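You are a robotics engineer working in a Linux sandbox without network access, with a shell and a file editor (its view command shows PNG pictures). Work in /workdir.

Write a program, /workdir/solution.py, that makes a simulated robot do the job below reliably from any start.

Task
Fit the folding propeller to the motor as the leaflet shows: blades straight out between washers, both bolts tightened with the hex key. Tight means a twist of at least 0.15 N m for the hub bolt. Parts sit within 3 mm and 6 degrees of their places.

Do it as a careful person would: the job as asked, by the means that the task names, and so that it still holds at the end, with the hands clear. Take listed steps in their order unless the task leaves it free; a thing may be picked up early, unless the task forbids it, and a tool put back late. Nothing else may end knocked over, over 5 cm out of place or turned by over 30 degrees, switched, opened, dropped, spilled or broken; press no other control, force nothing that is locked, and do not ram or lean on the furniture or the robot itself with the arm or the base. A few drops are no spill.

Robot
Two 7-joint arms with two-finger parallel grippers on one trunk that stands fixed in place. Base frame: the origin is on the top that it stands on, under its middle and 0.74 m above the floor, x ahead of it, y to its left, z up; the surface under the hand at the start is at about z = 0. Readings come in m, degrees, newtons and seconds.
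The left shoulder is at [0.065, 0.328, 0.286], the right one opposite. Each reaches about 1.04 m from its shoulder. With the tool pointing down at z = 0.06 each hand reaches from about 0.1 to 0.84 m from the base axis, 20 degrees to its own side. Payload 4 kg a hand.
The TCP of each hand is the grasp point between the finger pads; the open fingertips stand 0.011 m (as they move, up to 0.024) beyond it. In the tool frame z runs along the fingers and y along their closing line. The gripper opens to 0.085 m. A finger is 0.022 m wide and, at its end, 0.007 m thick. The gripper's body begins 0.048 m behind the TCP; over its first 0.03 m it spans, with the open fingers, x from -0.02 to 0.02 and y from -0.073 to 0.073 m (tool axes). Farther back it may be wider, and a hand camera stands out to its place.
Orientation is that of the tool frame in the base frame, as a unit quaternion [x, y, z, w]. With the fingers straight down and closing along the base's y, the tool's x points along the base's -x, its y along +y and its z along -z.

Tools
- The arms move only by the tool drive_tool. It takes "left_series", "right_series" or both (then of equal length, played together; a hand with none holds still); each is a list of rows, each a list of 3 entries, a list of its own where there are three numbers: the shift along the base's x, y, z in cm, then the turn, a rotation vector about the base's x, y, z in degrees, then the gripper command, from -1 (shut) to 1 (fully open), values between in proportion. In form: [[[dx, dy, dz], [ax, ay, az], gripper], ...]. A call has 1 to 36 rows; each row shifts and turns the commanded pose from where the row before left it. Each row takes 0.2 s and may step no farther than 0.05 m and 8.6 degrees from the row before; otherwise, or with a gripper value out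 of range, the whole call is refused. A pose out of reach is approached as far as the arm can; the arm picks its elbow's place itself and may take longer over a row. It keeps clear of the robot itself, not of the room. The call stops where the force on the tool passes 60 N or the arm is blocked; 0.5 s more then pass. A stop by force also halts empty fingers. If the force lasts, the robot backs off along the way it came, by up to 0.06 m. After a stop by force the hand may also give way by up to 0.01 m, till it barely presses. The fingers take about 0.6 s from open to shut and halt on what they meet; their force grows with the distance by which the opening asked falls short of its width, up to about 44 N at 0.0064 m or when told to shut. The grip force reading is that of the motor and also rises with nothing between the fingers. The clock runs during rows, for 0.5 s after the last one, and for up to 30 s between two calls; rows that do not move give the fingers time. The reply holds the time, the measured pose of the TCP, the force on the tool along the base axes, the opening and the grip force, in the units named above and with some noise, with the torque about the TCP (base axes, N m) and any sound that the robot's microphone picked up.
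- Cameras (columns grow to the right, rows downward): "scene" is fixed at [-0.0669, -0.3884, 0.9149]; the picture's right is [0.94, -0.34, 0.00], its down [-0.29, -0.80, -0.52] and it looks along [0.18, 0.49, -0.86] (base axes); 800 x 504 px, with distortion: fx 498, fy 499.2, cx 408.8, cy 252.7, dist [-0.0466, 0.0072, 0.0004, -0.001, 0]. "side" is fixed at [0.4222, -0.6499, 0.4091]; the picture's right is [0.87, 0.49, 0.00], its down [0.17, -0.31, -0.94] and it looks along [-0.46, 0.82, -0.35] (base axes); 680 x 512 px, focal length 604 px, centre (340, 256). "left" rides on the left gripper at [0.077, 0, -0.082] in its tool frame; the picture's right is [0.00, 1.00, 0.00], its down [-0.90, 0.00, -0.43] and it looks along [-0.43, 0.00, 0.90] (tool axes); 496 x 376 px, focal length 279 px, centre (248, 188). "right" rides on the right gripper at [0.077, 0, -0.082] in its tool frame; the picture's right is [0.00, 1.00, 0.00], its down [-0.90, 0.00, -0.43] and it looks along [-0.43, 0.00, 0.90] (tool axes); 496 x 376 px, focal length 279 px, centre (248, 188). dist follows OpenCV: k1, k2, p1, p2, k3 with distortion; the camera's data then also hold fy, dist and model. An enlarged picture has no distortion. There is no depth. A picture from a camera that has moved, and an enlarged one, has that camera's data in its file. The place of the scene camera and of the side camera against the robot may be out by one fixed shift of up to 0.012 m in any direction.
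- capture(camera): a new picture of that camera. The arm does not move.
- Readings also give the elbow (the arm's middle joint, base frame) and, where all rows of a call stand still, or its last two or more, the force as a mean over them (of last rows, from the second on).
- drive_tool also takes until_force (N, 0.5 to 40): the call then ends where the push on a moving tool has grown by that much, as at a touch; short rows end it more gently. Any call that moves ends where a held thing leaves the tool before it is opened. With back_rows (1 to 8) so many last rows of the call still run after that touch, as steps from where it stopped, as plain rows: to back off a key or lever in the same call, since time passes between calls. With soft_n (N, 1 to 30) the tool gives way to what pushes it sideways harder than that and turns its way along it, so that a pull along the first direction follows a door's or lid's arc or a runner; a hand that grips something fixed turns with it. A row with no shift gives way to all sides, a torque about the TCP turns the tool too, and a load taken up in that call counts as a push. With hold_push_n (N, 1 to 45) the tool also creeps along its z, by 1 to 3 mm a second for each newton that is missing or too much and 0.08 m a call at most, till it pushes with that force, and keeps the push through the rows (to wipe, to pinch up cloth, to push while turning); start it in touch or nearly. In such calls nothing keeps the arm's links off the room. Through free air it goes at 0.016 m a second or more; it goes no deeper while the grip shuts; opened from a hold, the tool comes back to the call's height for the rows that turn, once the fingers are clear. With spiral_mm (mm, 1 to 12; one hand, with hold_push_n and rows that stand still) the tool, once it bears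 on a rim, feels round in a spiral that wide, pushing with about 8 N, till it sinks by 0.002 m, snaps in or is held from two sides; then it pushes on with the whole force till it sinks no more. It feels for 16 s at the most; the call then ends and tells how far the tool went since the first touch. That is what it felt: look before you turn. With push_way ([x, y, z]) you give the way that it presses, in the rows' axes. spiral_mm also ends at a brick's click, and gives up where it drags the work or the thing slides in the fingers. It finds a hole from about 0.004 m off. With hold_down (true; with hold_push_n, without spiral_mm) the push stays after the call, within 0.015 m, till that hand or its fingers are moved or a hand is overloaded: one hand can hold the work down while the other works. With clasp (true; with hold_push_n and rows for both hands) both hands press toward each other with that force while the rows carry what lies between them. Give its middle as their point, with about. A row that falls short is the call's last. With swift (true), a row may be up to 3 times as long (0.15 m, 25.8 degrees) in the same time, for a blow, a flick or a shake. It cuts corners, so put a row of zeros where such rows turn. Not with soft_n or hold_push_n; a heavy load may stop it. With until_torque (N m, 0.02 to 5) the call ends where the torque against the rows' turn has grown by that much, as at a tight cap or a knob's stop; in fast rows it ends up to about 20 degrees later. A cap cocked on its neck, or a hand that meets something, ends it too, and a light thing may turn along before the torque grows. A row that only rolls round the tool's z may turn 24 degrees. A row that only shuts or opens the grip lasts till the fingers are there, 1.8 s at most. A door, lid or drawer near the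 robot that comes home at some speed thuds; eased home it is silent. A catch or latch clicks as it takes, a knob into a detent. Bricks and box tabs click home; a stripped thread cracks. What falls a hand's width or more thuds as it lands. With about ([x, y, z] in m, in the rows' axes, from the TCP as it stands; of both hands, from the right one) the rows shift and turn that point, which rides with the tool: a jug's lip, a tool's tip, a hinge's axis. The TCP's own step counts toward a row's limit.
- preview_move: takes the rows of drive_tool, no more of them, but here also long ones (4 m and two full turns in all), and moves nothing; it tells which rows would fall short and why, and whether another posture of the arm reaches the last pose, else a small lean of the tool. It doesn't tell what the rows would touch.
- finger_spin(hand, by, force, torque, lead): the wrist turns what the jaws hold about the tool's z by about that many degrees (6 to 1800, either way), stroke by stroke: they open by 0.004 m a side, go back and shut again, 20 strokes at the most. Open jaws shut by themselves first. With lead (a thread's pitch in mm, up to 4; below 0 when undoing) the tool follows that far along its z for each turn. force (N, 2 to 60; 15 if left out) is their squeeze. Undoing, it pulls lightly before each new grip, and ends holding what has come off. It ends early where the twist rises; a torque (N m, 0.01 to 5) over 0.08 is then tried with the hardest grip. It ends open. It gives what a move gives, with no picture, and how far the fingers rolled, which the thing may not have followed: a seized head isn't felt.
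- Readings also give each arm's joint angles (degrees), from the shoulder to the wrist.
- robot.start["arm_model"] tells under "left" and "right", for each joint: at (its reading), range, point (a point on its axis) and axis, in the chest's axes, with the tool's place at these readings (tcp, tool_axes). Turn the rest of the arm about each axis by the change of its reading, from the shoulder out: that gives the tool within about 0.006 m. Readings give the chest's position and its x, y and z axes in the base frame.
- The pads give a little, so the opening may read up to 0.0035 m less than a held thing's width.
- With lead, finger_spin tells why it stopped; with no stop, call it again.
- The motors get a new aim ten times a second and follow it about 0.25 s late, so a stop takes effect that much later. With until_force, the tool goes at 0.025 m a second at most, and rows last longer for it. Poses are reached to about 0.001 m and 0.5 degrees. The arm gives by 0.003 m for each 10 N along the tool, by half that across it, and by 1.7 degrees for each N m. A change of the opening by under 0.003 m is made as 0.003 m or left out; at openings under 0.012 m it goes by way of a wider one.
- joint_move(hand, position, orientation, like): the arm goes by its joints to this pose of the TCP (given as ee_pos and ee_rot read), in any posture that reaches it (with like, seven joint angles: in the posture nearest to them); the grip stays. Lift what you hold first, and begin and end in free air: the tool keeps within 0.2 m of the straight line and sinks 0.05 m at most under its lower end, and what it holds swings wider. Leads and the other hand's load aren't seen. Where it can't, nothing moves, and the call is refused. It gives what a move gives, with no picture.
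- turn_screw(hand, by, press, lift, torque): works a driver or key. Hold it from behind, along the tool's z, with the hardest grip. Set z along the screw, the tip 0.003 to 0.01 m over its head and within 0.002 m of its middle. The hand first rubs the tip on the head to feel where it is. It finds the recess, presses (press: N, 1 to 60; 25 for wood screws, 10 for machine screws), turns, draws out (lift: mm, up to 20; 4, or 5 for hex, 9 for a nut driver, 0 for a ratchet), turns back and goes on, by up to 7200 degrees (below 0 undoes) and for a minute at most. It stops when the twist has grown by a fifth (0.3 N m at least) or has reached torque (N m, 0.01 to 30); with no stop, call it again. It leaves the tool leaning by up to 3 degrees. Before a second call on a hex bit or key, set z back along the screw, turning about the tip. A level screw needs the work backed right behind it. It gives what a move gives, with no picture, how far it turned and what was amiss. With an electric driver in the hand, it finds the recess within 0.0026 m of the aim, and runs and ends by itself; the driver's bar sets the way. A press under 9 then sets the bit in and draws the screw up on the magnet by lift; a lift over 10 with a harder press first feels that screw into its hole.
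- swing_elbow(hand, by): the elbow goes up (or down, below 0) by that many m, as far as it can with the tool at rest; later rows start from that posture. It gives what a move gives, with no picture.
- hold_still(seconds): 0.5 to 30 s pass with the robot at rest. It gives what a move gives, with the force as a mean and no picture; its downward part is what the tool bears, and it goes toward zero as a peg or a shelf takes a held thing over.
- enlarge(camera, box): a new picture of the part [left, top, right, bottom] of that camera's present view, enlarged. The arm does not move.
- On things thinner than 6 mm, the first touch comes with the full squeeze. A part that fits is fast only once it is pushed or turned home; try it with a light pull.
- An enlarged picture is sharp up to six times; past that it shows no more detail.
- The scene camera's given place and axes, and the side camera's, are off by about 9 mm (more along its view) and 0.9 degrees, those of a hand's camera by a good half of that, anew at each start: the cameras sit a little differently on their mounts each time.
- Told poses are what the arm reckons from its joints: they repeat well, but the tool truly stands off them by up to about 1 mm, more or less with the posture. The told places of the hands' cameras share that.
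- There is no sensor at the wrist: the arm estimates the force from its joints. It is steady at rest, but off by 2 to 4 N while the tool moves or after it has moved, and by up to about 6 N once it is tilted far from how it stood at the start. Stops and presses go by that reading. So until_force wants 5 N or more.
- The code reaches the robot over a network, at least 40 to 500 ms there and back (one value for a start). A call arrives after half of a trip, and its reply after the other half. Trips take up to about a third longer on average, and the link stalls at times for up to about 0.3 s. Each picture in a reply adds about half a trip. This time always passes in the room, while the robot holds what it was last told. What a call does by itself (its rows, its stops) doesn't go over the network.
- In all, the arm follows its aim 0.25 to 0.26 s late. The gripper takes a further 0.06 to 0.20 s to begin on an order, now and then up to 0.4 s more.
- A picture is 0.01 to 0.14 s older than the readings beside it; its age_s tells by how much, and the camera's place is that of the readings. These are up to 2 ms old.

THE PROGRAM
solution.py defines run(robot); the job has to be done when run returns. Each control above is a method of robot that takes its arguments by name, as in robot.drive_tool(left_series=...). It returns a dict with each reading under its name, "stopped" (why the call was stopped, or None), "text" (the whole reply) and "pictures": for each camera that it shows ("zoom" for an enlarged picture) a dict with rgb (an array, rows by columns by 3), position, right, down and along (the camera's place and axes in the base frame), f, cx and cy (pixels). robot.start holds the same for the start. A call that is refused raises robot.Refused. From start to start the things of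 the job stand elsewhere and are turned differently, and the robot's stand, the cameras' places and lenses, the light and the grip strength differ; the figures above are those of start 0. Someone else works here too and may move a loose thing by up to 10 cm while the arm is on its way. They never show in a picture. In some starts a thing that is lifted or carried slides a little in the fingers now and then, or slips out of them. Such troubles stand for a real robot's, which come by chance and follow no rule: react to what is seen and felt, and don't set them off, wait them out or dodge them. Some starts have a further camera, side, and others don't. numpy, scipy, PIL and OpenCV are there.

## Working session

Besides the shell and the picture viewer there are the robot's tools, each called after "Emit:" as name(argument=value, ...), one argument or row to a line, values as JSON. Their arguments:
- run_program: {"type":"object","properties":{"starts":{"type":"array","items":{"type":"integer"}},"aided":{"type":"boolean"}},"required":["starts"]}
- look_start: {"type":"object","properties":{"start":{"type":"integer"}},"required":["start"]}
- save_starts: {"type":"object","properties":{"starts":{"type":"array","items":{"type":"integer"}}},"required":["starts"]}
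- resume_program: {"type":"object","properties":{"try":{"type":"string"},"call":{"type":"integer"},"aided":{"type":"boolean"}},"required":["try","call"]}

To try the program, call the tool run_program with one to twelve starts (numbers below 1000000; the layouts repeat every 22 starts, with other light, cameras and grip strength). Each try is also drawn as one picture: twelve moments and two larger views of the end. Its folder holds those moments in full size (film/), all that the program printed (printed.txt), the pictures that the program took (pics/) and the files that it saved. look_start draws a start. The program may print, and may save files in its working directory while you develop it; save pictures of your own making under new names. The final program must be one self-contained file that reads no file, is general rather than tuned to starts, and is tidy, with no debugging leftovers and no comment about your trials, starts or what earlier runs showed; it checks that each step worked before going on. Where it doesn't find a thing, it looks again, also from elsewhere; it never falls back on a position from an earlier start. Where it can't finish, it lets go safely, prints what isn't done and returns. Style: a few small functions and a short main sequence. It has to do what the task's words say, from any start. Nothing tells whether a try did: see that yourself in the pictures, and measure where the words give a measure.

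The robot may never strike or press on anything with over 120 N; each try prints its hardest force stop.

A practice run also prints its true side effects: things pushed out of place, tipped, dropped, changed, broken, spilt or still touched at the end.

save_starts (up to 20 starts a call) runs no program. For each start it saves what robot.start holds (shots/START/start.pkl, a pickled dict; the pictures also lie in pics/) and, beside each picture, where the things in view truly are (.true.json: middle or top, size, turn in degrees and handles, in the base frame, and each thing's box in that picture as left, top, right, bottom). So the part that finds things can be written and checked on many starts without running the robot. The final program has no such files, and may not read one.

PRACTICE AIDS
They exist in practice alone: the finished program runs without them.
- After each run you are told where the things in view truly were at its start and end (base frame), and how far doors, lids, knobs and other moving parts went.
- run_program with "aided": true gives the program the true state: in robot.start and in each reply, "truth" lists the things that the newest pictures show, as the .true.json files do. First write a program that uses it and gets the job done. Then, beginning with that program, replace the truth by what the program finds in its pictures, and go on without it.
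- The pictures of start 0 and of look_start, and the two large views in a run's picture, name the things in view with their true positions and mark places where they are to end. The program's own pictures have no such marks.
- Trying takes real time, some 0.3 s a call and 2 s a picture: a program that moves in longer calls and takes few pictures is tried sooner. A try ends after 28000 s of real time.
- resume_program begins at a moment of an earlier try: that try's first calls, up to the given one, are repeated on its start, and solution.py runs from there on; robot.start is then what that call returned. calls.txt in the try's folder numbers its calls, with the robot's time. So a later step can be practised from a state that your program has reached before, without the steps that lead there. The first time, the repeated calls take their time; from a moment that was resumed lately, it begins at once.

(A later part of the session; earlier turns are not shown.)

```bash
cd /workdir/dev; cat src/d_arms.py src/e_room.py src/f_planning.py
```

```text
# ---------------------------------------------------------------- arms

OPEN = 85.0
PARKED = np.array([32.0, -32, 95, 75, -25, 95, 0])      # upper arm leaning away from the work


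def camera_pose(picture):
    T = np.eye(4)
    T[:3, :3] = Rotation.from_matrix(np.c_[picture["right"], picture["down"], picture["along"]]).as_matrix()
    T[:3, 3] = 1000 * np.asarray(picture["position"])
    return T


class Chain:
    """Forward and inverse kinematics of one arm."""

    def __init__(self, start, side):
        model, chest = start["arm_model"][side], 1000 * np.array(start["chest position"])
        self.read_at, self.limits = np.array(model["at"]), np.array(model["range"])
        self.pivots = 1000 * np.array(model["point"]) + chest
        self.axes = np.array(model["axis"]) / norm(model["axis"], axis=1)[:, None]
        self.tool = pose(1000 * np.array(model["tcp"]) + chest,
                         Rotation.from_matrix(np.transpose(model["tool_axes"])).as_rotvec(degrees=True))
        (self.upright,), (pivots,), (axes,) = self.forward(np.zeros((1, 7)))
        self.senses = np.sign(axes.sum(1))
        self.shoulder = np.r_[pivots[0, :2], pivots[1, 2]]
        self.lengths = np.diff([*pivots[[1, 3, 5], 2], self.upright[2, 3]])

    def forward(self, postures):
        """Tool poses, joint places and joint axes for rows of joint angles."""
        T, pivots, axes = np.tile(np.eye(4), (len(postures), 1, 1)), [], []
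        for pivot, axis, angles in zip(self.pivots, self.axes, (postures - self.read_at).T):
            pivots.append(T[:, :3, :3] @ pivot + T[:, :3, 3])
            axes.append(T[:, :3, :3] @ axis)
            T[:, :3, :3] = T[:, :3, :3] @ rotations(axis, angles)
            T[:, :3, 3] = pivots[-1] - T[:, :3, :3] @ pivot
        return T @ self.tool, np.stack(pivots, 1), np.stack(axes, 1)

    def postures(self, T, swivels=np.arange(-75, 76, 15)):
        """Joint angles that reach T, for each elbow swivel and branch, or None beyond reach."""
        upper, fore, hand = self.lengths
        wrist = T[:3, 3] - hand * T[:3, 2] - self.shoulder
        line = wrist / norm(wrist)
        foot = (upper ** 2 - fore ** 2 + wrist @ wrist) / (2 * norm(wrist))
        if abs(foot) >= upper:
            return None
        up = np.array([-1e-3, 0, 1]) - line[2] * line
        elbow = foot * line + np.sqrt(upper ** 2 - foot ** 2) * rotations(line, swivels) @ (up / norm(up))
        y, z, rows = (0, 1, 0), (0, 0, 1), []
        for front in (1, -1):
            q1, q2 = heading(front * elbow.T), front * np.degrees(np.arccos((elbow[:, 2] / upper).clip(-1, 1)))
            R = rotations(z, q1) @ rotations(y, q2)
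            forearm = np.einsum("nji,nj->in", R, wrist - elbow)
            q3, q4 = heading(forearm), np.degrees(np.arctan2(norm(forearm[:2], axis=0), forearm[2]))
            W = (R @ rotations(z, q3) @ rotations(y, q4)).transpose(0, 2, 1) @ T[:3, :3] @ self.upright[:3, :3].T
            for bend in (1, -1):
                q6 = bend * np.degrees(np.arccos(W[:, 2, 2].clip(-1, 1)))
                rows.append(np.c_[q1, q2, q3, q4, heading(bend * W[:, :2, 2].T), q6,
                                  heading(bend * (W[:, 2, :2] * (-1, 1)).T)])
        return self.polished(np.vstack(rows) * self.senses, T)

    def polished(self, postures, T):
        """Newton steps that take up the small side offsets of the links."""
        for _ in range(2):
            tools, pivots, axes = self.forward(postures)
            error = np.c_[(T[:3, 3] - tools[:, :3, 3]) / 300, np.cross(tools[:, :3, :3], T[:3, :3], axis=-2).sum(2) / 2]
            slope = np.dstack([np.cross(axes, tools[:, None, :3, 3] - pivots) / 300, axes])
            pull = np.linalg.solve(slope.transpose(0, 2, 1) @ slope + 1e-3 * np.eye(6), error[..., None])
            postures = postures + np.degrees(slope @ pull)[..., 0]
        return (postures + 180) % 360 - 180

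    def slack(self, postures):
        """How far each posture is from the nearest end of a joint."""
        return np.minimum(postures - self.limits[:, 0], self.limits[:, 1] - postures).min(-1)

    def column(self):
        """Balls for the base and shoulder, which never move."""
        x, y, z = self.shoulder
        return np.vstack([beads((x, y, 0), (x, y, z), 47), beads((x - 35, y, 20), (x - 35, y, 70), 33)])

    def links(self, pivots):
        """Balls for the upper arm (the first eight) and the forearm, for each set of joint places."""
        upper = np.linspace(pivots[:, 1], pivots[:, 3], 9, axis=1)[:, 1:]
        fore = np.linspace(pivots[:, 3], pivots[:, 5], 8, axis=1)[:, 1:]
        radii = np.r_[56, 52, 48, 48, 48, 48, 52, 60, 52, 46, 42, 42, 42, 44, 48]
        return np.dstack([np.hstack([upper, fore]), np.tile(radii, (len(pivots), 1))])

    def balls(self, posture):
        """Balls round the whole arm and its hand."""
        (tool,), pivots, _ = self.forward(posture[None])
        wrist, middle, tip = put(tool, [(0, 0, -self.lengths[2]), (25, 0, -130), (0, 0, -10)])
        return np.vstack([self.column(), self.links(pivots)[0], beads(wrist, middle, 50), beads(middle, tip, 85)])


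class Arm:
    """One arm with its gripper and camera."""

    def __init__(self, robot, side):
        self.robot, self.side, self.chain = robot, side, Chain(robot.start, side)
        self.grip = 1.0
        self.part, self.in_hand = None, None        # what it holds, and its pose in the tool's frame
        self.least_gap = 0.0                        # fingers closer than this have lost it
        self.note(robot.start)
        self.aim = self.tool                        # the commanded pose
        self.told_mount = inv(self.tool) @ camera_pose(robot.start["pictures"][side])
        self.mount = self.told_mount.copy()

    @property
    def busy(self):
        return bool(np.abs(self.joints - PARKED).max() > 12)

    @property
    def held(self):
        """The pose of what the hand holds."""
        return self.tool @ self.in_hand

    def note(self, reply):
        def read(name):
            return np.array(reply[f"{self.side}_{name}"], float)

        self.tool = pose(1000 * read("ee_pos"), Rotation.from_quat(read("ee_rot")).as_rotvec(degrees=True))
        self.joints, self.gap = read("joint angles"), 1000 * read("finger_gap")
        self.force, self.moment = read("ft_force"), read("moment")

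    def call(self, control, **arguments):
        """Runs a control. Gives why it was stopped, or None."""
        reply = getattr(self.robot, control)(**arguments)
        self.note(reply)
        miss = step_between(self.tool, self.aim)
        if reply["stopped"] or norm(miss[:3]) > 2.5 or norm(miss[3:]) > 1.5:
            self.aim = self.tool
        if self.part:
            self.part.pose = self.held
            if self.gap < self.least_gap:
                lost, self.part = self.part, None
                raise Lost(lost)
        return reply["stopped"]

    def rows(self, steps):
        return {f"{self.side}_series": [[(s[:3] / 10).tolist(), s[3:].tolist(), self.grip] for s in np.array(steps, float)]}

    def drive(self, steps, **options):
        self.aim = reduce(nudged, np.array(steps, float), self.aim)
        return self.call("drive_tool", **self.rows(steps), **options)

    def move(self, T, stride=12.0, **options):
        """Goes straight to the pose T, by at most stride mm in each row."""
        step = step_between(self.aim, T)
        count = min(36, int(max(norm(step[:3]) / stride, norm(step[3:]) / 5)) + 1)
        return self.drive([step / count] * count, **options)

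    def bring(self, T, **options):
        """Takes what the hand holds straight to the pose T."""
        return self.move(T @ inv(self.in_hand), **options)

    def rise_to(self, z):
        self.move(at(z=max(0, z - self.aim[2, 3])) @ self.aim)

    def swing(self, posture):
        T = self.aim = self.chain.forward(posture[None])[0][0]
        return self.call("joint_move", hand=self.side, position=(T[:3, 3] / 1000).tolist(),
                         orientation=Rotation.from_matrix(T[:3, :3]).as_quat().tolist(), like=posture.tolist())

    def jaws(self, gap):
        grip = float(np.clip(2 * gap / OPEN - 1, -1, 1))
        if grip != self.grip:
            self.grip = grip
            self.drive([np.zeros(6)])

    def view(self, picture):
        self.tool = camera_pose(picture) @ inv(self.told_mount)
        view = View(picture, self.tool @ self.mount)
        view.hand = [put(self.tool, solid) for solid in finger_solids(self.gap)]
        return view

    def snap(self):
        return self.view(self.robot.capture(camera=self.side)["pictures"][self.side])

    def zoom(self, point, radius):
        """An enlarged picture of what lies within radius of a point."""
        whole = self.wide_view
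        whole.camera = self.tool @ self.mount
        half = whole.size / whole.size[1] * np.clip(radius * whole.scale(point), 32, whole.size[1] / 2 - 1)
        middle = np.clip(whole.project(np.asarray(point, float)), half, whole.size - half)
        box = np.r_[middle - half, middle + half].round().astype(int).tolist()
        return self.view(self.robot.enlarge(camera=self.side, box=box)["pictures"]["zoom"])

    def calibrate(self):
        """Finds how the camera really sits on the hand, from how it sees the finger pads."""
        self.wide_view = self.snap()
        for gap in (66, 58, 74, 66):
            self.jaws(gap)
            self.call("hold_still", seconds=0.5)
            view = self.zoom(self.tool[:3, 3], gap / 2 + 12)
            view.hand = []
            guesses = [at(*view.camera[:3, 2] * depth) @ self.tool for depth in range(-16, 17, 2)]
            fit = match(view, pad_marks(self.gap), guesses, 20, (4, 4, 4, 0.7, 0.7, 0.7))
            self.mount = inv(fit.pose) @ view.camera
            if fit.quality > 0.85:
                return
            self.mount[:3, :3] = self.told_mount[:3, :3]
        raise Trouble(f"the {self.side} camera does not show the fingers clearly")


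# ---------------------------------------------------------------- room

FAR = 25.0                  # clearances beyond this are all alike
SELF_MARGIN = 13.0          # what the robot keeps between its own parts
ZONE = (-220.0, 560.0)      # the arms stay between these x
HEADROOM = 135.0            # upper arms and forearms stay above all that lies on the table


class Thing:
    """A shape at a pose."""

    def __init__(self, shape, T):
        self.shape, self.pose = shape, T
        self.done = False       # whether a part sits on the motor

    def solids(self):
        return self.shape.placed(self.pose)

    def middle(self):
        return put(self.pose, self.shape.points.mean(0))

    def balls(self, margin):
        points = put(self.pose, self.shape.points)
        return np.c_[points, np.full(len(points), 20.0 if self.shape is LEAFLET else margin)]


class Room:
    """The arms, and all that is known to stand round them."""

    def __init__(self, robot):
        self.arms = [Arm(robot, "left"), Arm(robot, "right")]
        self.things = []
        self.table = None           # the corners of the top
        self.unknown = 285.0        # things not yet found may stand this high

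    def every(self, shape):
        return [thing for thing in self.things if thing.shape is shape]

    def the(self, shape):
        return self.every(shape)[0]

    def other(self, arm):
        return self.arms[arm is self.arms[0]]

    def lacks(self, shape):
        return len(self.every(shape)) < COUNT[shape]

    def add(self, shape, poses):
        """Takes in new things at these poses, till none of that shape is lacking."""
        poses = iter(poses)
        while self.lacks(shape) and (T := next(poses, None)) is not None:
            thing = Thing(shape, T)
            if all(norm(thing.middle() - known.middle()) > 12 for known in self.every(shape)):
                self.things.append(thing)

    def solids(self, but=None):
        return [solid for thing in self.things if thing is not but for solid in thing.solids()]

    def on_table(self, point, margin=-10.0):
        return cv2.pointPolygonTest(self.table, (float(point[0]), float(point[1])), True) > margin

    def level(self, point):
        """The height of the table, the rig's plate or the tray under a point."""
        plates = [(put(inv(base.pose), point), base.shape.boxes[0]) for base in self.every(RIG) + self.every(TRAY)]
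        return max([box[2] + box[5] for p, box in plates if (abs(p - box[:3]) < box[3:6])[:2].all()], default=0.0)

    def robot_solids(self):
        """The parts of the robot that stand on the table."""
        columns = [rod(52, 0, 330, *arm.chain.shoulder[:2]) for arm in self.arms]
        return columns + [rod(52, 0, 45), block((-120, 67), (-32, 32), (85, 112)), rod(40, 0, 90)]


def box_clearance(T, boxes, balls, floor):
    """How far boxes in the frame T are from the balls and from a level floor."""
    lowest = (put(T, boxes[:, :3])[:, 2] - boxes[:, 3:6] @ abs(T[2, :3]) - boxes[:, 6]).min()
    balls = balls[balls[:, 2] + balls[:, 3] > lowest - FAR]
    local, sizes = (balls[:, :3] - T[:3, 3]) @ T[:3, :3], boxes[:, 3:6] + boxes[:, 6:]
    room = balls[:, 3:] + FAR
    near = ((local > (boxes[:, :3] - sizes).min(0) - room) & (local < (boxes[:, :3] + sizes).max(0) + room)).all(1)
    return min(lowest - floor, (box_distance(local[near], boxes) - balls[near, 3]).min(initial=FAR))


class Space:
    """The free space round one arm, with the other arm in a given posture."""

    def __init__(self, room, arm, margin=0.0, other=PARKED, without=None):
        self.arm, self.floor = arm, room.unknown if margin else 0.0
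        self.known = {}     # stops that have been worked out
        robot = np.vstack([MAST, room.other(arm).chain.balls(other)]) + (0, 0, 0, SELF_MARGIN)
        things = [thing.balls(margin) for thing in room.things if thing is not without]
        self.column = arm.chain.column() + (0, 0, 0, SELF_MARGIN)
        self.balls = np.vstack([robot, self.column, *things])
        self.tall = np.vstack([robot, *(thing.balls(margin) for thing in room.every(LEAFLET))])

    def for_hand(self, T, boxes):
        x = put(T, boxes[:, :3])[:, 0]
        return min(box_clearance(T, boxes, self.balls, self.floor), x.min() - 40 - ZONE[0], ZONE[1] - 40 - x.max())

    def for_links(self, postures, boxes):
        """For each posture, the clearance of the upper arm and the forearm."""
        tools, pivots, _ = self.arm.chain.forward(postures)
        links = self.arm.chain.links(pivots)
        middles, radii = links[..., :3], links[..., 3]

        def to_balls(balls):
            return (cdist(middles.reshape(-1, 3), balls[:, :3]) - balls[:, 3]).min(1).reshape(radii.shape)

        upper = (middles[:, :8] - tools[:, None, :3, 3]) @ tools[:, :3, :3]
        to_hand = box_distance(upper.reshape(-1, 3), boxes).reshape(-1, 8) - SELF_MARGIN
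        x, z = middles[..., 0], middles[..., 2]
        around = np.minimum.reduce([to_balls(self.tall), x - ZONE[0], ZONE[1] - x, z - HEADROOM])
        return np.hstack([around - radii, to_hand - radii[:, :8], (to_balls(self.column) - radii)[:, 8:]]).min(1)

    def on_the_way(self, postures):
        """The least clearance of the arm, its hand and what it holds, over a row of postures."""
        arm, boxes = self.arm, hand_boxes(self.arm.gap)
        least = min(self.for_links(postures, boxes).min(), arm.chain.slack(postures).min())
        tools, pivots, _ = arm.chain.forward(postures)
        for T, links in zip(tools, arm.chain.links(pivots)):
            least = min(least, self.for_hand(T, boxes))
            if arm.part:
                balls = np.vstack([self.balls, links + (0, 0, 0, SELF_MARGIN)])
                least = min(least, box_clearance(T @ arm.in_hand, arm.part.shape.boxes, balls, self.floor))
            if least < -FAR:
                break
        return least


# ---------------------------------------------------------------- planning

RISE = 60.0         # each pick and each placing begins this far above its pose
LOOKING = 46.0      # there the fingers open this wide, for the camera to see between them
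TILTS = (0, 15, 25, 35, 45, -15, -30)
TIP_IN_SIGHT = ((0, -15), (-10, -15), (-8, -8), (0, -25))       # place along the key's handle, and tilt
LYING = pose((-BOLT_LONG / 2, 0, 6.5), (0, 90, 0))      # a bolt on its side, the head toward +x
TIPPED = pose((-BOLT_LONG / 2, 0, 3.1), (0, 74.6, 0))   # the same, resting on its tip as well

# in_hand: the part's pose in the tool's frame; drop: how far above its seat the part is let go
Grasp = namedtuple("Grasp", "in_hand width opening drop merit")
Stop = namedtuple("Stop", "merit arm grasp pose posture")       # pose: the part's, turned as the hand meets it


def grasp(point, yaw, tilt, sink, width, merit=0.0, spare=12.0, drop=0.0, inward=None, part=at()):
    """Fingers either side of a point. Their lowest corner is sink below it, and inward from it along their tips."""
    sine, cosine = abs(np.sin(np.radians(tilt))), np.cos(np.radians(tilt))
    inward = inward or min(11.0, 0.5 * sink / max(sine, 1e-6))
    contact = (np.sign(tilt) * (inward - 11), 0, finger_reach(width) - (sink - inward * sine) / cosine)
    tool = at(*point, yaw) @ pointing_down(tilt) @ at(*np.negative(contact))
    return Grasp(inv(tool) @ part, width, width + spare, drop, merit - abs(tilt - 25) / 8 - 4 * (tilt < 0))


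def raising_grasps():
    """Slanted grasps of a bolt's head that clear the ground both while it lies and when it stands."""
    for tilt, spare in product((45, 50, 55, 60, -30, -35, -40, -45), (10, 6)):
        inward, merit = 22 - 5 / np.cos(np.radians(tilt)), spare / 2 - 5 - abs(abs(tilt - 10) - 45) / 3
        yield grasp((0, 0, SHANK + 1.5), 0, tilt, inward * abs(np.sin(np.radians(tilt))), 13, merit, spare, 1.5, inward)


def shifting_grasps():
    """Grasps of a lying bolt: across its head, end to end, and across its shank."""
    for way, tilt, spare in product((0, 180), (*TILTS, 55), (10, 6)):
        for skew in (0, -25, 25):
            yield grasp((6, 0, 13), way + skew, tilt, 9.5, 13, spare / 2 - 5 - abs(skew) / 4, spare + abs(skew) / 12, part=LYING)
        yield grasp((0, 0, 13), way + 90, tilt, 10.5, BOLT_LONG, spare / 2 - 7, spare, part=LYING)
        if tilt == 0:
            yield grasp((-10.5, 0, 10.5), way, tilt, 7.5, 8, spare / 2 - 7, spare, part=LYING)


def grasps(shape, start, goal):
    """The ways to hold a part that is to go from one pose to another."""
    if shape is WASHER and lies_flat(start):
        return [grasp((0, 0, WASHER_THICK), 0, 0, 1.7, 30, spare=8)]
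    if shape is WASHER:
        return [grasp((0, 0, WASHER_THICK), 0, tilt, 4.5, 30, drop=3) for tilt in TILTS]
    if shape is BLADE:
        return [grasp((0, 0, ROOT_THICK), way + skew, tilt, 6, 32, -abs(skew) / 10)
                for way, skew, tilt in product((0, 180), (0, -20, 20), TILTS)]
    if shape is PLATE:
        return [grasp((x, 0, PLATE_THICK), 0, tilt, 5, 34, -abs(x) / 8) for x, tilt in product((0, -18, 18), TILTS)]
    if shape is BOLT and slant(start) > 45:
        return list(shifting_grasps() if slant(goal) > 45 else raising_grasps())
    if shape is BOLT:
        return [grasp((0, 0, BOLT_LONG), 0, tilt, 7, 13) for tilt in TILTS]
    return [grasp((x, 0, KEY_LONG), 0, tilt, 20, 18) for x, tilt in TIP_IN_SIGHT]


def lies_flat(T):
    """Whether a washer at this pose has the table or a base plate right under it."""
    return T[2, 3] < RIG_TOP + 1 and slant(T) < 5


def best_posture(space, poses, gap):
    """The best posture at poses[0] from which the hand can pass through all the poses, after its merit.

    A merit is 0 at best. Gives None where there is no such posture.
    """
    chain, boxes = space.arm.chain, hand_boxes(gap)
    clearance = 9.0
    for T in poses[::-1]:
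        clearance = min(clearance, space.for_hand(T, boxes) if T[2, 2] < 0 else 0)
        if clearance < 0.5:
            return None
    sequence = [chain.postures(T) for T in poses]
    if any(postures is None for postures in sequence):
        return None
    slack = np.min([chain.slack(postures) for postures in sequence], 0)
    jump = np.abs(np.diff(sequence, axis=0)).max((0, 2), initial=0)
    rows = np.flatnonzero((slack > 4) & (jump < 45))
    if len(rows) == 0:
        return None
    links = np.min([space.for_links(postures[rows], boxes) for postures in (sequence[0], sequence[-1])], 0)
    elbow = chain.forward(sequence[0])[1][:, 3, 2]
    merits = np.minimum(slack[rows] - 20, 0) / 4 + np.minimum(links - FAR, 0) / 5 + (elbow[rows] - elbow.max()) / 40
    merits -= 3 * (sequence[0][rows, 5] < 0) + 3 * (sequence[0][rows, 1] < 0) + 100 * (links < 2)
    best = np.argmax(merits)
    return (merits[best] + np.sqrt(clearance) - 3, sequence[0][rows[best]]) if links[best] >= 2 else None


def best_stop(space, shape, T, grip):
    """The best way for a hand to meet a part at the pose T with this grasp, or None."""
    def strain(turned):
        wrist = put(turned @ inv(grip.in_hand), (0, 0, -space.arm.chain.lengths[2]))
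        return abs(norm(wrist - space.arm.chain.shoulder) - 420)

    def stops():
        turns = [T @ at(yaw=spin) for spin in shape.spins]
        for turned in sorted((S for S in turns if abs(S[2, :3] @ grip.in_hand[1, :3]) < 0.13), key=strain):
            tools = [at(z=z) @ turned @ inv(grip.in_hand) for z in (RISE, RISE / 2, 0)]
            found = best_posture(space, tools, grip.opening)
            if found and space.for_hand(tools[0], hand_boxes(LOOKING)) > 0:
                yield Stop(found[0] + grip.merit, space.arm, grip, turned, found[1])
                if found[0] > -1.5:
                    return

    case = (T.tobytes(), grip.in_hand.tobytes(), grip.opening)
    if case not in space.known:
        space.known[case] = max(islice(stops(), 6), key=lambda stop: stop.merit, default=None)
    return space.known[case]


def best_pair(shape, choices, start, goal):
    """The best stops at two poses among choices of an arm's space and a grasp, or None."""
    best, best_merit = None, -np.inf
    for space, grip in sorted(choices, key=lambda choice: (-choice[1].merit, -choice[0].arm.busy)):
        if 2 * grip.merit < best_merit + 3:
            break
        first = best_stop(space, shape, start, grip)
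        second = first and best_stop(space, shape, at(z=grip.drop) @ goal, grip)
        if second and first.merit + second.merit > best_merit:
            best, best_merit = (first, second), first.merit + second.merit
    return best


def resting_places(room, thing):
    """Free places on the table, between a part and the robot's front, where it can be put down to be taken anew."""
    balls = np.vstack([MAST, *(arm.chain.column() for arm in room.arms), *(t.balls(0) for t in room.things)])
    for share in DICE.random(1000):
        x, y = share * thing.middle()[:2] + (1 - share) * np.array([250, 0]) + DICE.normal(0, 90, 2)
        T = at(x, y, 0, DICE.uniform(0, 360)) @ (LYING if thing.shape is BOLT else at())
        corners = put(T, thing.shape.points[::9])
        if (all(60 < point[0] < 380 and room.on_table(point, 40) for point in corners)
                and min(box_distance(put(inv(T), balls[:, :3]), thing.shape.boxes) - balls[:, 3]) > 25):
            yield T


def plan_move(room, thing, goals):
    """A stop to pick a part at and one to set it down: at a goal, or else at a place on the way. Or None."""
    def best_of(pairs):
        return max(filter(None, pairs), key=lambda pair: pair[0].merit + pair[1].merit, default=None)

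    def between(start, goal):
        return best_pair(shape, product(spaces, grasps(shape, start, goal)), start, goal)

    shape, spaces = thing.shape, [Space(room, arm, without=thing) for arm in room.arms]
    direct, relays = best_of(between(thing.pose, goal) for goal in goals), []
    if direct or shape is BOLT and slant(thing.pose) < 45:
        return direct
    for place in islice(resting_places(room, thing), 60):
        there = between(thing.pose, place)
        onward = there and best_of(between(place, goal) for goal in goals)
        if onward:
            relays.append((sum(stop.merit for stop in there + onward), there))
        if len(relays) == 4:
            break
    return max(relays, key=lambda relay: relay[0], default=(0, None))[1]


def leg_clearance(space, a, b):
    swing = np.abs(b - a) @ (9, 9, 7, 7, 5, 5, 3)
    return space.on_the_way(np.linspace(a, b, int(swing / 15) + 2))


def route(space, start, goal):
    """Postures that lead from start to goal through free space, each leg straight in the joints."""
    least = min(0.0, *(space.on_the_way(posture[None]) for posture in (start, goal))) - 0.5
    trees = [[[start]], [[goal]]]       # each a list of paths from its root
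    for attempt in range(600):
        grown, other = trees[attempt % 2], trees[1 - attempt % 2]
        path = grown[0]
        if attempt:
            aim = start + DICE.random() * (goal - start) + DICE.normal(0, 15 + attempt / 12, 7)
            path = min(grown, key=lambda p: norm(p[-1] - aim))
            aim = path[-1] + (aim - path[-1]) * min(1, DICE.uniform(15, 60) / norm(aim - path[-1]))
            if leg_clearance(space, path[-1], aim) < least:
                continue
            path = path + [aim]
            grown.append(path)
        back = min(other, key=lambda p: norm(p[-1] - path[-1]))
        if leg_clearance(space, path[-1], back[-1]) >= least:
            whole = path + back[::-1]
            return shortened(space, whole[::-1] if attempt % 2 else whole, least)
    raise Trouble(f"the {space.arm.side} arm finds no free way")


def shortened(space, path, least):
    for i in range(len(path) - 1, 1, -1):
        if leg_clearance(space, path[0], path[i]) >= least:
            return [path[0]] + shortened(space, path[i:], least)
    return path[:1] + (shortened(space, path[1:], least) if len(path) > 1 else [])


def straight_pieces(chain, a, b):
    """Cuts a leg into pieces on which the tool goes nearly straight."""
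    first, middle, last = chain.forward(np.linspace(a, b, 3))[0][:, :3, 3]
    if norm(middle - (first + last) / 2) < 35 and np.abs(b - a).max() < 130:
        return [b]
    return straight_pieces(chain, a, (a + b) / 2) + straight_pieces(chain, (a + b) / 2, b)


def travel(room, arm, goal):
    """Takes an arm to a posture, after parking the other one."""
    other = room.other(arm)
    if goal is not PARKED and other.busy:
        travel(room, other, PARKED)
    for _ in range(4):
        path = route(Space(room, arm, 15, other.joints, arm.part), arm.joints, goal)
        try:
            for a, b in zip(path, path[1:]):
                for posture in straight_pieces(arm.chain, a, b):
                    stopped = arm.swing(posture)
                    if stopped:
                        raise Trouble(f"the {arm.side} arm was stopped on its way: {stopped}")
            return
        except arm.robot.Refused:
            continue
    raise Trouble(f"the {arm.side} arm refuses the way")
```

```bash
cd /workdir/dev; cat src/g_finding.py src/h_handling.py
```

```text
# ---------------------------------------------------------------- finding

LOOKOUTS = [[(190, 600, 480), (190, 130, 480)], [(300, 260, 480), (60, 560, 500), (70, 110, 520)]]    # for the left arm
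FLAT = (6, 6, 0.2, 0.05, 0.05, 4)       # the doubt in the pose of a thing that lies on a known level


def lookout(room, arm, place):
    """The best posture that has the arm's camera look down from a place, after its merit, or None."""
    space, options = Space(room, arm, 15), []
    for yaw, lean in product(range(0, 360, 45), (0, -12)):
        found = best_posture(space, [at(*place, yaw) @ pointing_down(25.6 + lean) @ at(*-arm.mount[:3, 3])], OPEN)
        if found:
            effort = abs(found[1] - arm.joints)[:6].max() / 60
            options.append((found[0] + lean / 4 - 6 * np.sqrt(np.sin(np.radians(yaw / 2))) - effort, found[1]))
    return max(options, key=lambda option: option[0], default=None)


def outlooks(room, near=None):
    """Takes a camera to one lookout after another, first to those round a place. Yields its arm at each."""
    close = [] if near is None else [(room.arms, at(*near[:2]) @ (*p, 1)) for p in ((0, 0, 300), *circle(90, 330, corners=4))]
    far = [([arm], np.multiply(place, (1, side, 1)))
           for places in LOOKOUTS for arm, side in zip(room.arms, (1, -1)) for place in places]
    for arms, place in close + far:
        options = [(found[0] + 3 * arm.busy, found[1], arm) for arm in arms if (found := lookout(room, arm, place[:3]))]
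        if options:
            _, posture, arm = max(options, key=lambda option: option[0])
            arm.jaws(OPEN)
            travel(room, arm, posture)
            yield arm


def masked(room, view):
    view.hand += room.robot_solids()
    return view


def blobs(view, colour, z):
    """The middles of the patches of a colour that are as large as a fingernail, taken to be at height z."""
    _, _, stats, middles = cv2.connectedComponentsWithStats(view.colours[colour].astype(np.uint8))
    points = [view.ground(middle, z) for middle in middles[1:]]
    return [p for p, area in zip(points, stats[1:, 4]) if 150 < area / view.scale(p) ** 2 < 4000]


def painted_things(room, views, shape):
    """The poses at which the views show a painted shape on the table, the clearest first."""
    colour, marks = shape.paint[0]
    seeds, fits = [p for view in views for p in blobs(view, colour, marks[0, 2] + TRAY_TOP * (shape is KEY))], []
    for seed in filter(room.on_table, seeds):
        poses = [at(*seed, yaw) @ at(*-marks.mean(0)) for yaw in range(0, 360, 3)]
        if agreement(views, shape, np.array(poses)).max() > 0.65:
            score, T = best_painted(views, shape, poses, 3)
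            fit = max((match(view, shape, [T], 5, FLAT) for view in views), key=lambda f: f.quality * min(f.seen, 100))
            if score > 0.75 and fit.quality > 0.6:
                fits.append((score + fit.quality, fit.pose))
    return [T for _, T in sorted(fits, key=lambda fit: -fit[0])]


def find_leaflet(room, views):
    """The leaflet stands behind the motor, on the side to which the tray has the key."""
    behind = at(*room.the(RIG).pose[:3, 3], heading(room.the(TRAY).pose[:, 0]))
    poses = [behind @ at(*DICE.uniform((40, -220, 0, -35), (320, 220, 0, 35))) for _ in range(20000)]
    score, T = best_painted(views, LEAFLET, poses, 14)
    return [T] if score > 0.7 else []


def table_outline(views):
    """The corners of the green top, as far as the views show it."""
    pixels = [np.argwhere(cv2.erode(view.colours["green"], np.ones((7, 7))))[::7, ::-1] for view in views]
    return cv2.convexHull(np.float32([view.ground(p, 0)[:2] for view, some in zip(views, pixels) for p in some]))


def survey(room):
    """Looks the table over from above, till all the large things are found."""
    large, views = (RIG, TRAY, KEY, BLADE, PLATE), []
    for arm in outlooks(room):
        views.append(masked(room, arm.snap()))
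        if len(views) < 4:
            continue
        room.table = table_outline(views)
        for shape in filter(room.lacks, large):
            room.add(shape, painted_things(room, views, shape))
        if room.every(RIG) and room.every(TRAY) and room.lacks(LEAFLET):
            room.add(LEAFLET, find_leaflet(room, views))
        if not any(map(room.lacks, (*large, LEAFLET))):
            break
    if any(map(room.lacks, (RIG, TRAY, LEAFLET))):
        raise Trouble("the motor, the tray and the leaflet are not all to be seen")
    room.unknown = 45.0


def spots(view, mask, size):
    """The pixels where something of about this size stands out from its ground, the plainest first."""
    span = size * view.scale(view.ground(view.centre, 0))
    odd = norm(view.rgb - cv2.medianBlur(view.rgb, 2 * int(1.2 * span) + 1).astype(np.float32), axis=2)
    odd = cv2.GaussianBlur(odd * (mask <= RIG_TOP), (0, 0), span / 4)
    peaks = np.argwhere((odd == cv2.dilate(odd, np.ones((int(span / 1.5),) * 2))) & (odd > 9))
    return sorted(peaks[:, ::-1], key=lambda p: -odd[p[1], p[0]])[:10]


def is_empty(view, sleeve):
    """An empty sleeve shows its black bore."""
    top = sleeve @ at(z=SLEEVE_TOP - TRAY_TOP)
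    inside = view.brightness(put(top, np.vstack([circle(radius, 0) for radius in (1, 2, 3, 4)])))
    return np.percentile(inside, 20) < 0.65 * np.median(view.brightness(put(top, circle(12, 0))))


def likeness(view, shape, fit, mask):
    """How surely a fit shows a washer or a bolt: both are lighter than the ground round them."""
    light, shade = (np.median(view.brightness(put(fit.pose, marks))) for _, marks in shape.paint)
    lighter, in_sight = min(light / shade - 1, 0.5), view.shows(put(fit.pose, shape.points), mask).mean()
    return (min(fit.quality, 0.35 + 1.5 * lighter) + lighter / 4) * min(1, in_sight / 0.8)


def stray_fit(room, view, shape, place, hidden):
    """The likeliest pose in which a washer or a bolt has come to rest about a place, after its likeness."""
    ground, mask = at(*place[:2], room.level(place)), view.cover(view.hand + hidden)
    if shape is BOLT:
        trials = [(at(yaw=yaw) @ T, (*FLAT[:5], 10)) for yaw in range(0, 360, 20) for T in (LYING, TIPPED)]
    else:
        trials = [(at(yaw=yaw) @ pose((0, 0, 5.6), (0, 22, 0)), (6, 6, 1, 5, 5, 1)) for yaw in ROUND[::3]] + [(at(), FLAT)]
    fits = [refine(view, shape, slide(view, shape, ground @ T, mask, 9)[1], mask, doubt) for T, doubt in trials]
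    return max(((likeness(view, shape, fit, mask) + 0.06 * (slant(fit.pose) < 3), fit.pose) for fit in fits), key=lambda f: f[0])


def small_things(room, arm, view, shape):
    """Yields the poses of the washers or bolts that an enlarged view shows: the seated ones, then the stray ones."""
    for seat in (room.the(TRAY).pose @ T for T in (PEGS if shape is WASHER else SLEEVES)):
        fit = match(view, shape, [seat], 3, FLAT)
        if fit.quality > 0.7 and fit.seen > 20 and (shape is WASHER or not is_empty(view, seat)):
            yield fit.pose
    hidden = room.solids()
    places = [view.ground(pixel, 8) for pixel in spots(view, view.cover(view.hand + hidden), 30 if shape is WASHER else 18)]
    strays = [stray_fit(room, view, shape, place, hidden) for place in filter(room.on_table, places)]
    for sure, T in sorted(strays, key=lambda stray: -stray[0]):
        if sure > 0.5:
            place = Thing(shape, T).middle()
            sure, T = stray_fit(room, arm.zoom(place, 30), shape, place, hidden)
            if sure > 0.63:
                yield T


def search(room, shape, near):
    """Looks for the lacking things of a shape, first about a place, then all over the table."""
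    for arm in outlooks(room, near):
        whole = masked(room, arm.snap())
        if shape not in (WASHER, BOLT):
            whole.hand += room.solids()
            room.add(shape, painted_things(room, [whole], shape))
        for tile in sorted(product((-1, 0, 1), repeat=2), key=norm) if shape in (WASHER, BOLT) else ():
            place = whole.ground(whole.centre + tile * whole.size / 3, 0) if any(tile) else near
            if room.lacks(shape) and room.on_table(place, -60):
                room.add(shape, small_things(room, arm, masked(room, arm.zoom(place, 115)), shape))
        if not room.lacks(shape):
            return
    raise Trouble(f"a {shape.name} is nowhere to be seen")


def survey_tray(room):
    """Measures the tray from close by, and finds the washers and bolts."""
    tray = room.the(TRAY)
    arm = next(outlooks(room, put(tray.pose, (-85, 0, 0))))
    view = masked(room, arm.zoom(put(tray.pose, (-85, 0, TRAY_TOP)), 115))
    fit = match(view, TRAY, [tray.pose], 12, FLAT)
    if fit.quality > 0.6:
        tray.pose = fit.pose
    for shape in (WASHER, BOLT):
        room.add(shape, small_things(room, arm, view, shape))
    for shape in filter(room.lacks, COUNT):
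        search(room, shape, tray.middle())


# ---------------------------------------------------------------- handling

PECKS = [(0, 0)] + [tuple(p[:2]) for r in (1, 2, 3) for p in circle(0.9 * r, 0, corners=6 * r)]


def close_up(arm, thing):
    """An enlarged picture of the part of a thing that the fingers hold."""
    top = ROOT_THICK if thing.shape is BLADE else thing.shape.boxes[:, 2].max()
    return arm.zoom(put(thing.pose, (0, 0, top)), {BLADE: 70, PLATE: 55, KEY: 55}.get(thing.shape, 28))


def look_again(room, arm, thing):
    """Measures a thing anew from close by."""
    arm.jaws(LOOKING)
    view, hidden = close_up(arm, thing), room.solids(but=thing)
    if thing.shape in (WASHER, BOLT) and slant(thing.pose) > 3:
        sure, T = stray_fit(room, view, thing.shape, thing.middle(), hidden)
    else:
        T, sure, _ = match(view, thing.shape, [thing.pose], 8, (*FLAT[:5], 0.01 if thing.shape.spins is ROUND else 4), hidden)
    if sure < 0.55:
        raise Lost(thing)
    thing.pose = T


def feel_down(arm, depth):
    """Lowers the hand till it, or what it holds, touches. Tells whether it did within the depth."""
    return bool(arm.move(at(z=-depth) @ arm.aim, stride=1.5, until_force=7))


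def pick(room, thing, stop):
    """Takes a part up. Gives the stop at which it can be put back."""
    arm, grip = stop.arm, stop.grasp
    arm.jaws(LOOKING)
    travel(room, arm, stop.posture)
    look_again(room, arm, thing)
    change = min((step_between(stop.pose, thing.pose @ at(yaw=spin)) for spin in thing.shape.spins), key=lambda s: norm(s[3:]))
    if norm(change[:3]) > 9 or norm(change[3:]) > 12:
        raise Trouble(f"the {thing.shape.name} has moved")
    thing.pose = nudged(stop.pose, change)
    tool = thing.pose @ inv(grip.in_hand)
    arm.jaws(grip.opening)
    try:
        arm.move(at(z=14) @ tool)
        if thing.shape is WASHER and lies_flat(thing.pose):
            feel_down(arm, 18)
            arm.rise_to(arm.tool[2, 3] + 1.5)
        elif feel_down(arm, 14) and arm.tool[2, 3] > tool[2, 3] + 2.5:
            raise Trouble(f"the fingers met something above the {thing.shape.name}")
        arm.jaws(0)
        if abs(arm.gap + 1 - grip.width) > 4:
            arm.jaws(grip.opening)
            raise Lost(thing)
        arm.part, arm.in_hand, arm.least_gap = thing, inv(arm.tool) @ thing.pose, arm.gap - 4
        return stop._replace(pose=at(z=grip.drop) @ arm.held)
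    finally:
        arm.move(at(z=RISE) @ tool)


def marks_of(base):
    return put(base.pose, np.vstack([loop for loop, _ in MARKS[base.shape].rims]))


def base_at(room, T):
    """The thing that has a seat at the pose T, or None for a plain place."""
    bases = [plate for plate in room.every(PLATE) if plate.done] + [room.the(RIG), room.the(TRAY)]
    return next((base for base in bases if norm(marks_of(base)[:, :2] - T[:2, 3], axis=1).min() < 25), None)


def seat_on(base, T):
    """The pose T in the frame of a base, centred on the hole or post that it is meant for."""
    seat = inv(base.pose) @ T
    for centre in (loop.mean(0)[:2] for loop, _ in MARKS[base.shape].rims):
        if norm(centre - seat[:2, 3]) < 8:
            seat[:2, 3] = centre
    return seat


def vantage(room, arm, marks, T):
    """A pose near T for the held part, at which the camera sees the marks past it."""
    space, view, part = Space(room, arm, without=arm.part), arm.wide_view, arm.part

    def sight(S):
        tool = S @ inv(arm.in_hand)
        view.camera = tool @ arm.mount
        solids = [put(tool, solid) for solid in finger_solids(arm.gap)] + part.shape.placed(S) + room.solids(but=part)
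        return min(view.shows(marks + (0, 0, 0.5), view.cover(solids, 1)).mean(), 0.45) - distance(S, T) / 400

    poses = [T] + [at(*shift) @ T for radius in (20, 40, 60) for shift in circle(radius, 0, corners=12)]
    return next(S for S in sorted(poses, key=sight, reverse=True)
                if S is T or space.on_the_way(arm.chain.polished(arm.joints[None], S @ inv(arm.in_hand))) > 3)


def check_hold(arm):
    """Measures how the part sits in the fingers."""
    shape = arm.part.shape
    fit = match(close_up(arm, arm.part), shape, [arm.held], 8, (3, 3, 1, 3, 3, 0.01 if shape.spins is ROUND else 2))
    if fit.quality > 0.5:
        arm.in_hand = inv(arm.tool) @ fit.pose


def line_up(room, arm, base, seat):
    """Measures the held part and the base that has its seat. Gives the height at which it is clear of the base."""
    goal, marks = base.pose @ seat, marks_of(base)
    marks = marks[norm(marks[:, :2] - goal[:2, 3], axis=1) < (70 if base.shape is not TRAY else 10)]
    clear = max(marks[:, 2].max() - goal[2, 3], 0) + 4
    arm.bring(vantage(room, arm, marks, at(z=clear + 4) @ goal))
    check_hold(arm)
    view = arm.zoom(marks.mean(0), np.ptp(marks[:, :2], axis=0).max() / 2 + 18)
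    fit = match(view, MARKS[base.shape], [base.pose], 6, (4, 4, 0.05, 0.01, 0.01, 0.5), room.solids(but=base))
    if fit.quality > 0.6:
        base.pose = fit.pose
    return clear


def lower_onto(room, arm, goal):
    """Lowers the held part to its goal, feeling round for the seat where it catches. Gives the goal as found."""
    base = base_at(room, goal)
    if not base:
        arm.bring(at(z=14) @ goal)
        feel_down(arm, 15)
        return goal
    seat = seat_on(base, goal)
    for attempt, peck in enumerate(PECKS[:1] + PECKS):
        if attempt in (0, 1, 8, 20):
            clear = line_up(room, arm, base, seat)
        above = at(*peck, clear) @ base.pose @ seat
        arm.bring(above)
        feel_down(arm, clear + 1)
        if arm.held[2, 3] < goal[2, 3] + max(1.8, 0.6 * (clear - 4)):
            return base.pose @ seat
        arm.bring(above)
    raise Trouble(f"the {arm.part.shape.name} does not go onto its seat")


def set_down(room, stop):
    arm, part = stop.arm, stop.arm.part
    travel(room, arm, stop.posture)
    height, goal = arm.tool[2, 3], stop.pose
    try:
        with suppress(Lost):        # it may have dropped into its seat
            goal = lower_onto(room, arm, goal)
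        part.pose, arm.part = at(z=-stop.grasp.drop) @ goal, None
        arm.jaws(stop.grasp.opening)
    finally:
        arm.rise_to(height)
    look_again(room, arm, part)


def carry(room, thing, first, second):
    """Takes a part from one stop to another. If it can't be set down there, it goes back."""
    back = pick(room, thing, first)
    try:
        set_down(room, second)
    except Trouble:
        if back.arm.part:
            set_down(room, back)
        raise


def free_sleeves(room):
    sleeves = [room.the(TRAY).pose @ T for T in SLEEVES]
    return [T for T in sleeves if all(distance(T, bolt.pose) > 5 for bolt in room.every(BOLT))]


def fit_part(room, shape, base, seat):
    """Moves a loose part to its seat, or a step toward it. Tells whether it now sits there."""
    goal = room.the(base).pose @ seat
    loose = [thing for thing in room.every(shape) if not thing.done]
    for thing in sorted(loose, key=lambda thing: distance(thing.pose, goal) + 30 * slant(thing.pose)):
        stops = plan_move(room, thing, free_sleeves(room) if shape is BOLT and slant(thing.pose) > 45 else [goal])
        if stops:
            carry(room, thing, *stops)
            goal = room.the(base).pose @ seat
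            turn = min(norm(step_between(goal, thing.pose @ at(yaw=spin))[3:]) for spin in shape.spins)
            thing.done = distance(goal, thing.pose) < 2.5 and turn < {BLADE: 1.5, PLATE: 3}.get(shape, 10)
            return thing.done
    raise Trouble(f"neither arm can bring a {shape.name} to its place")


def persist(room, step, *arguments):
    """Tries a step till it tells that it is done, and searches for what gets lost on the way."""
    why = "it did not come right"
    for _ in range(10):
        try:
            if step(room, *arguments):
                return
        except Lost as lost:
            room.things.remove(lost.thing)
            search(room, lost.thing.shape, lost.thing.middle())
        except Trouble as trouble:
            why = trouble
            if any(arm.part for arm in room.arms):
                break
    raise Trouble(why)
```

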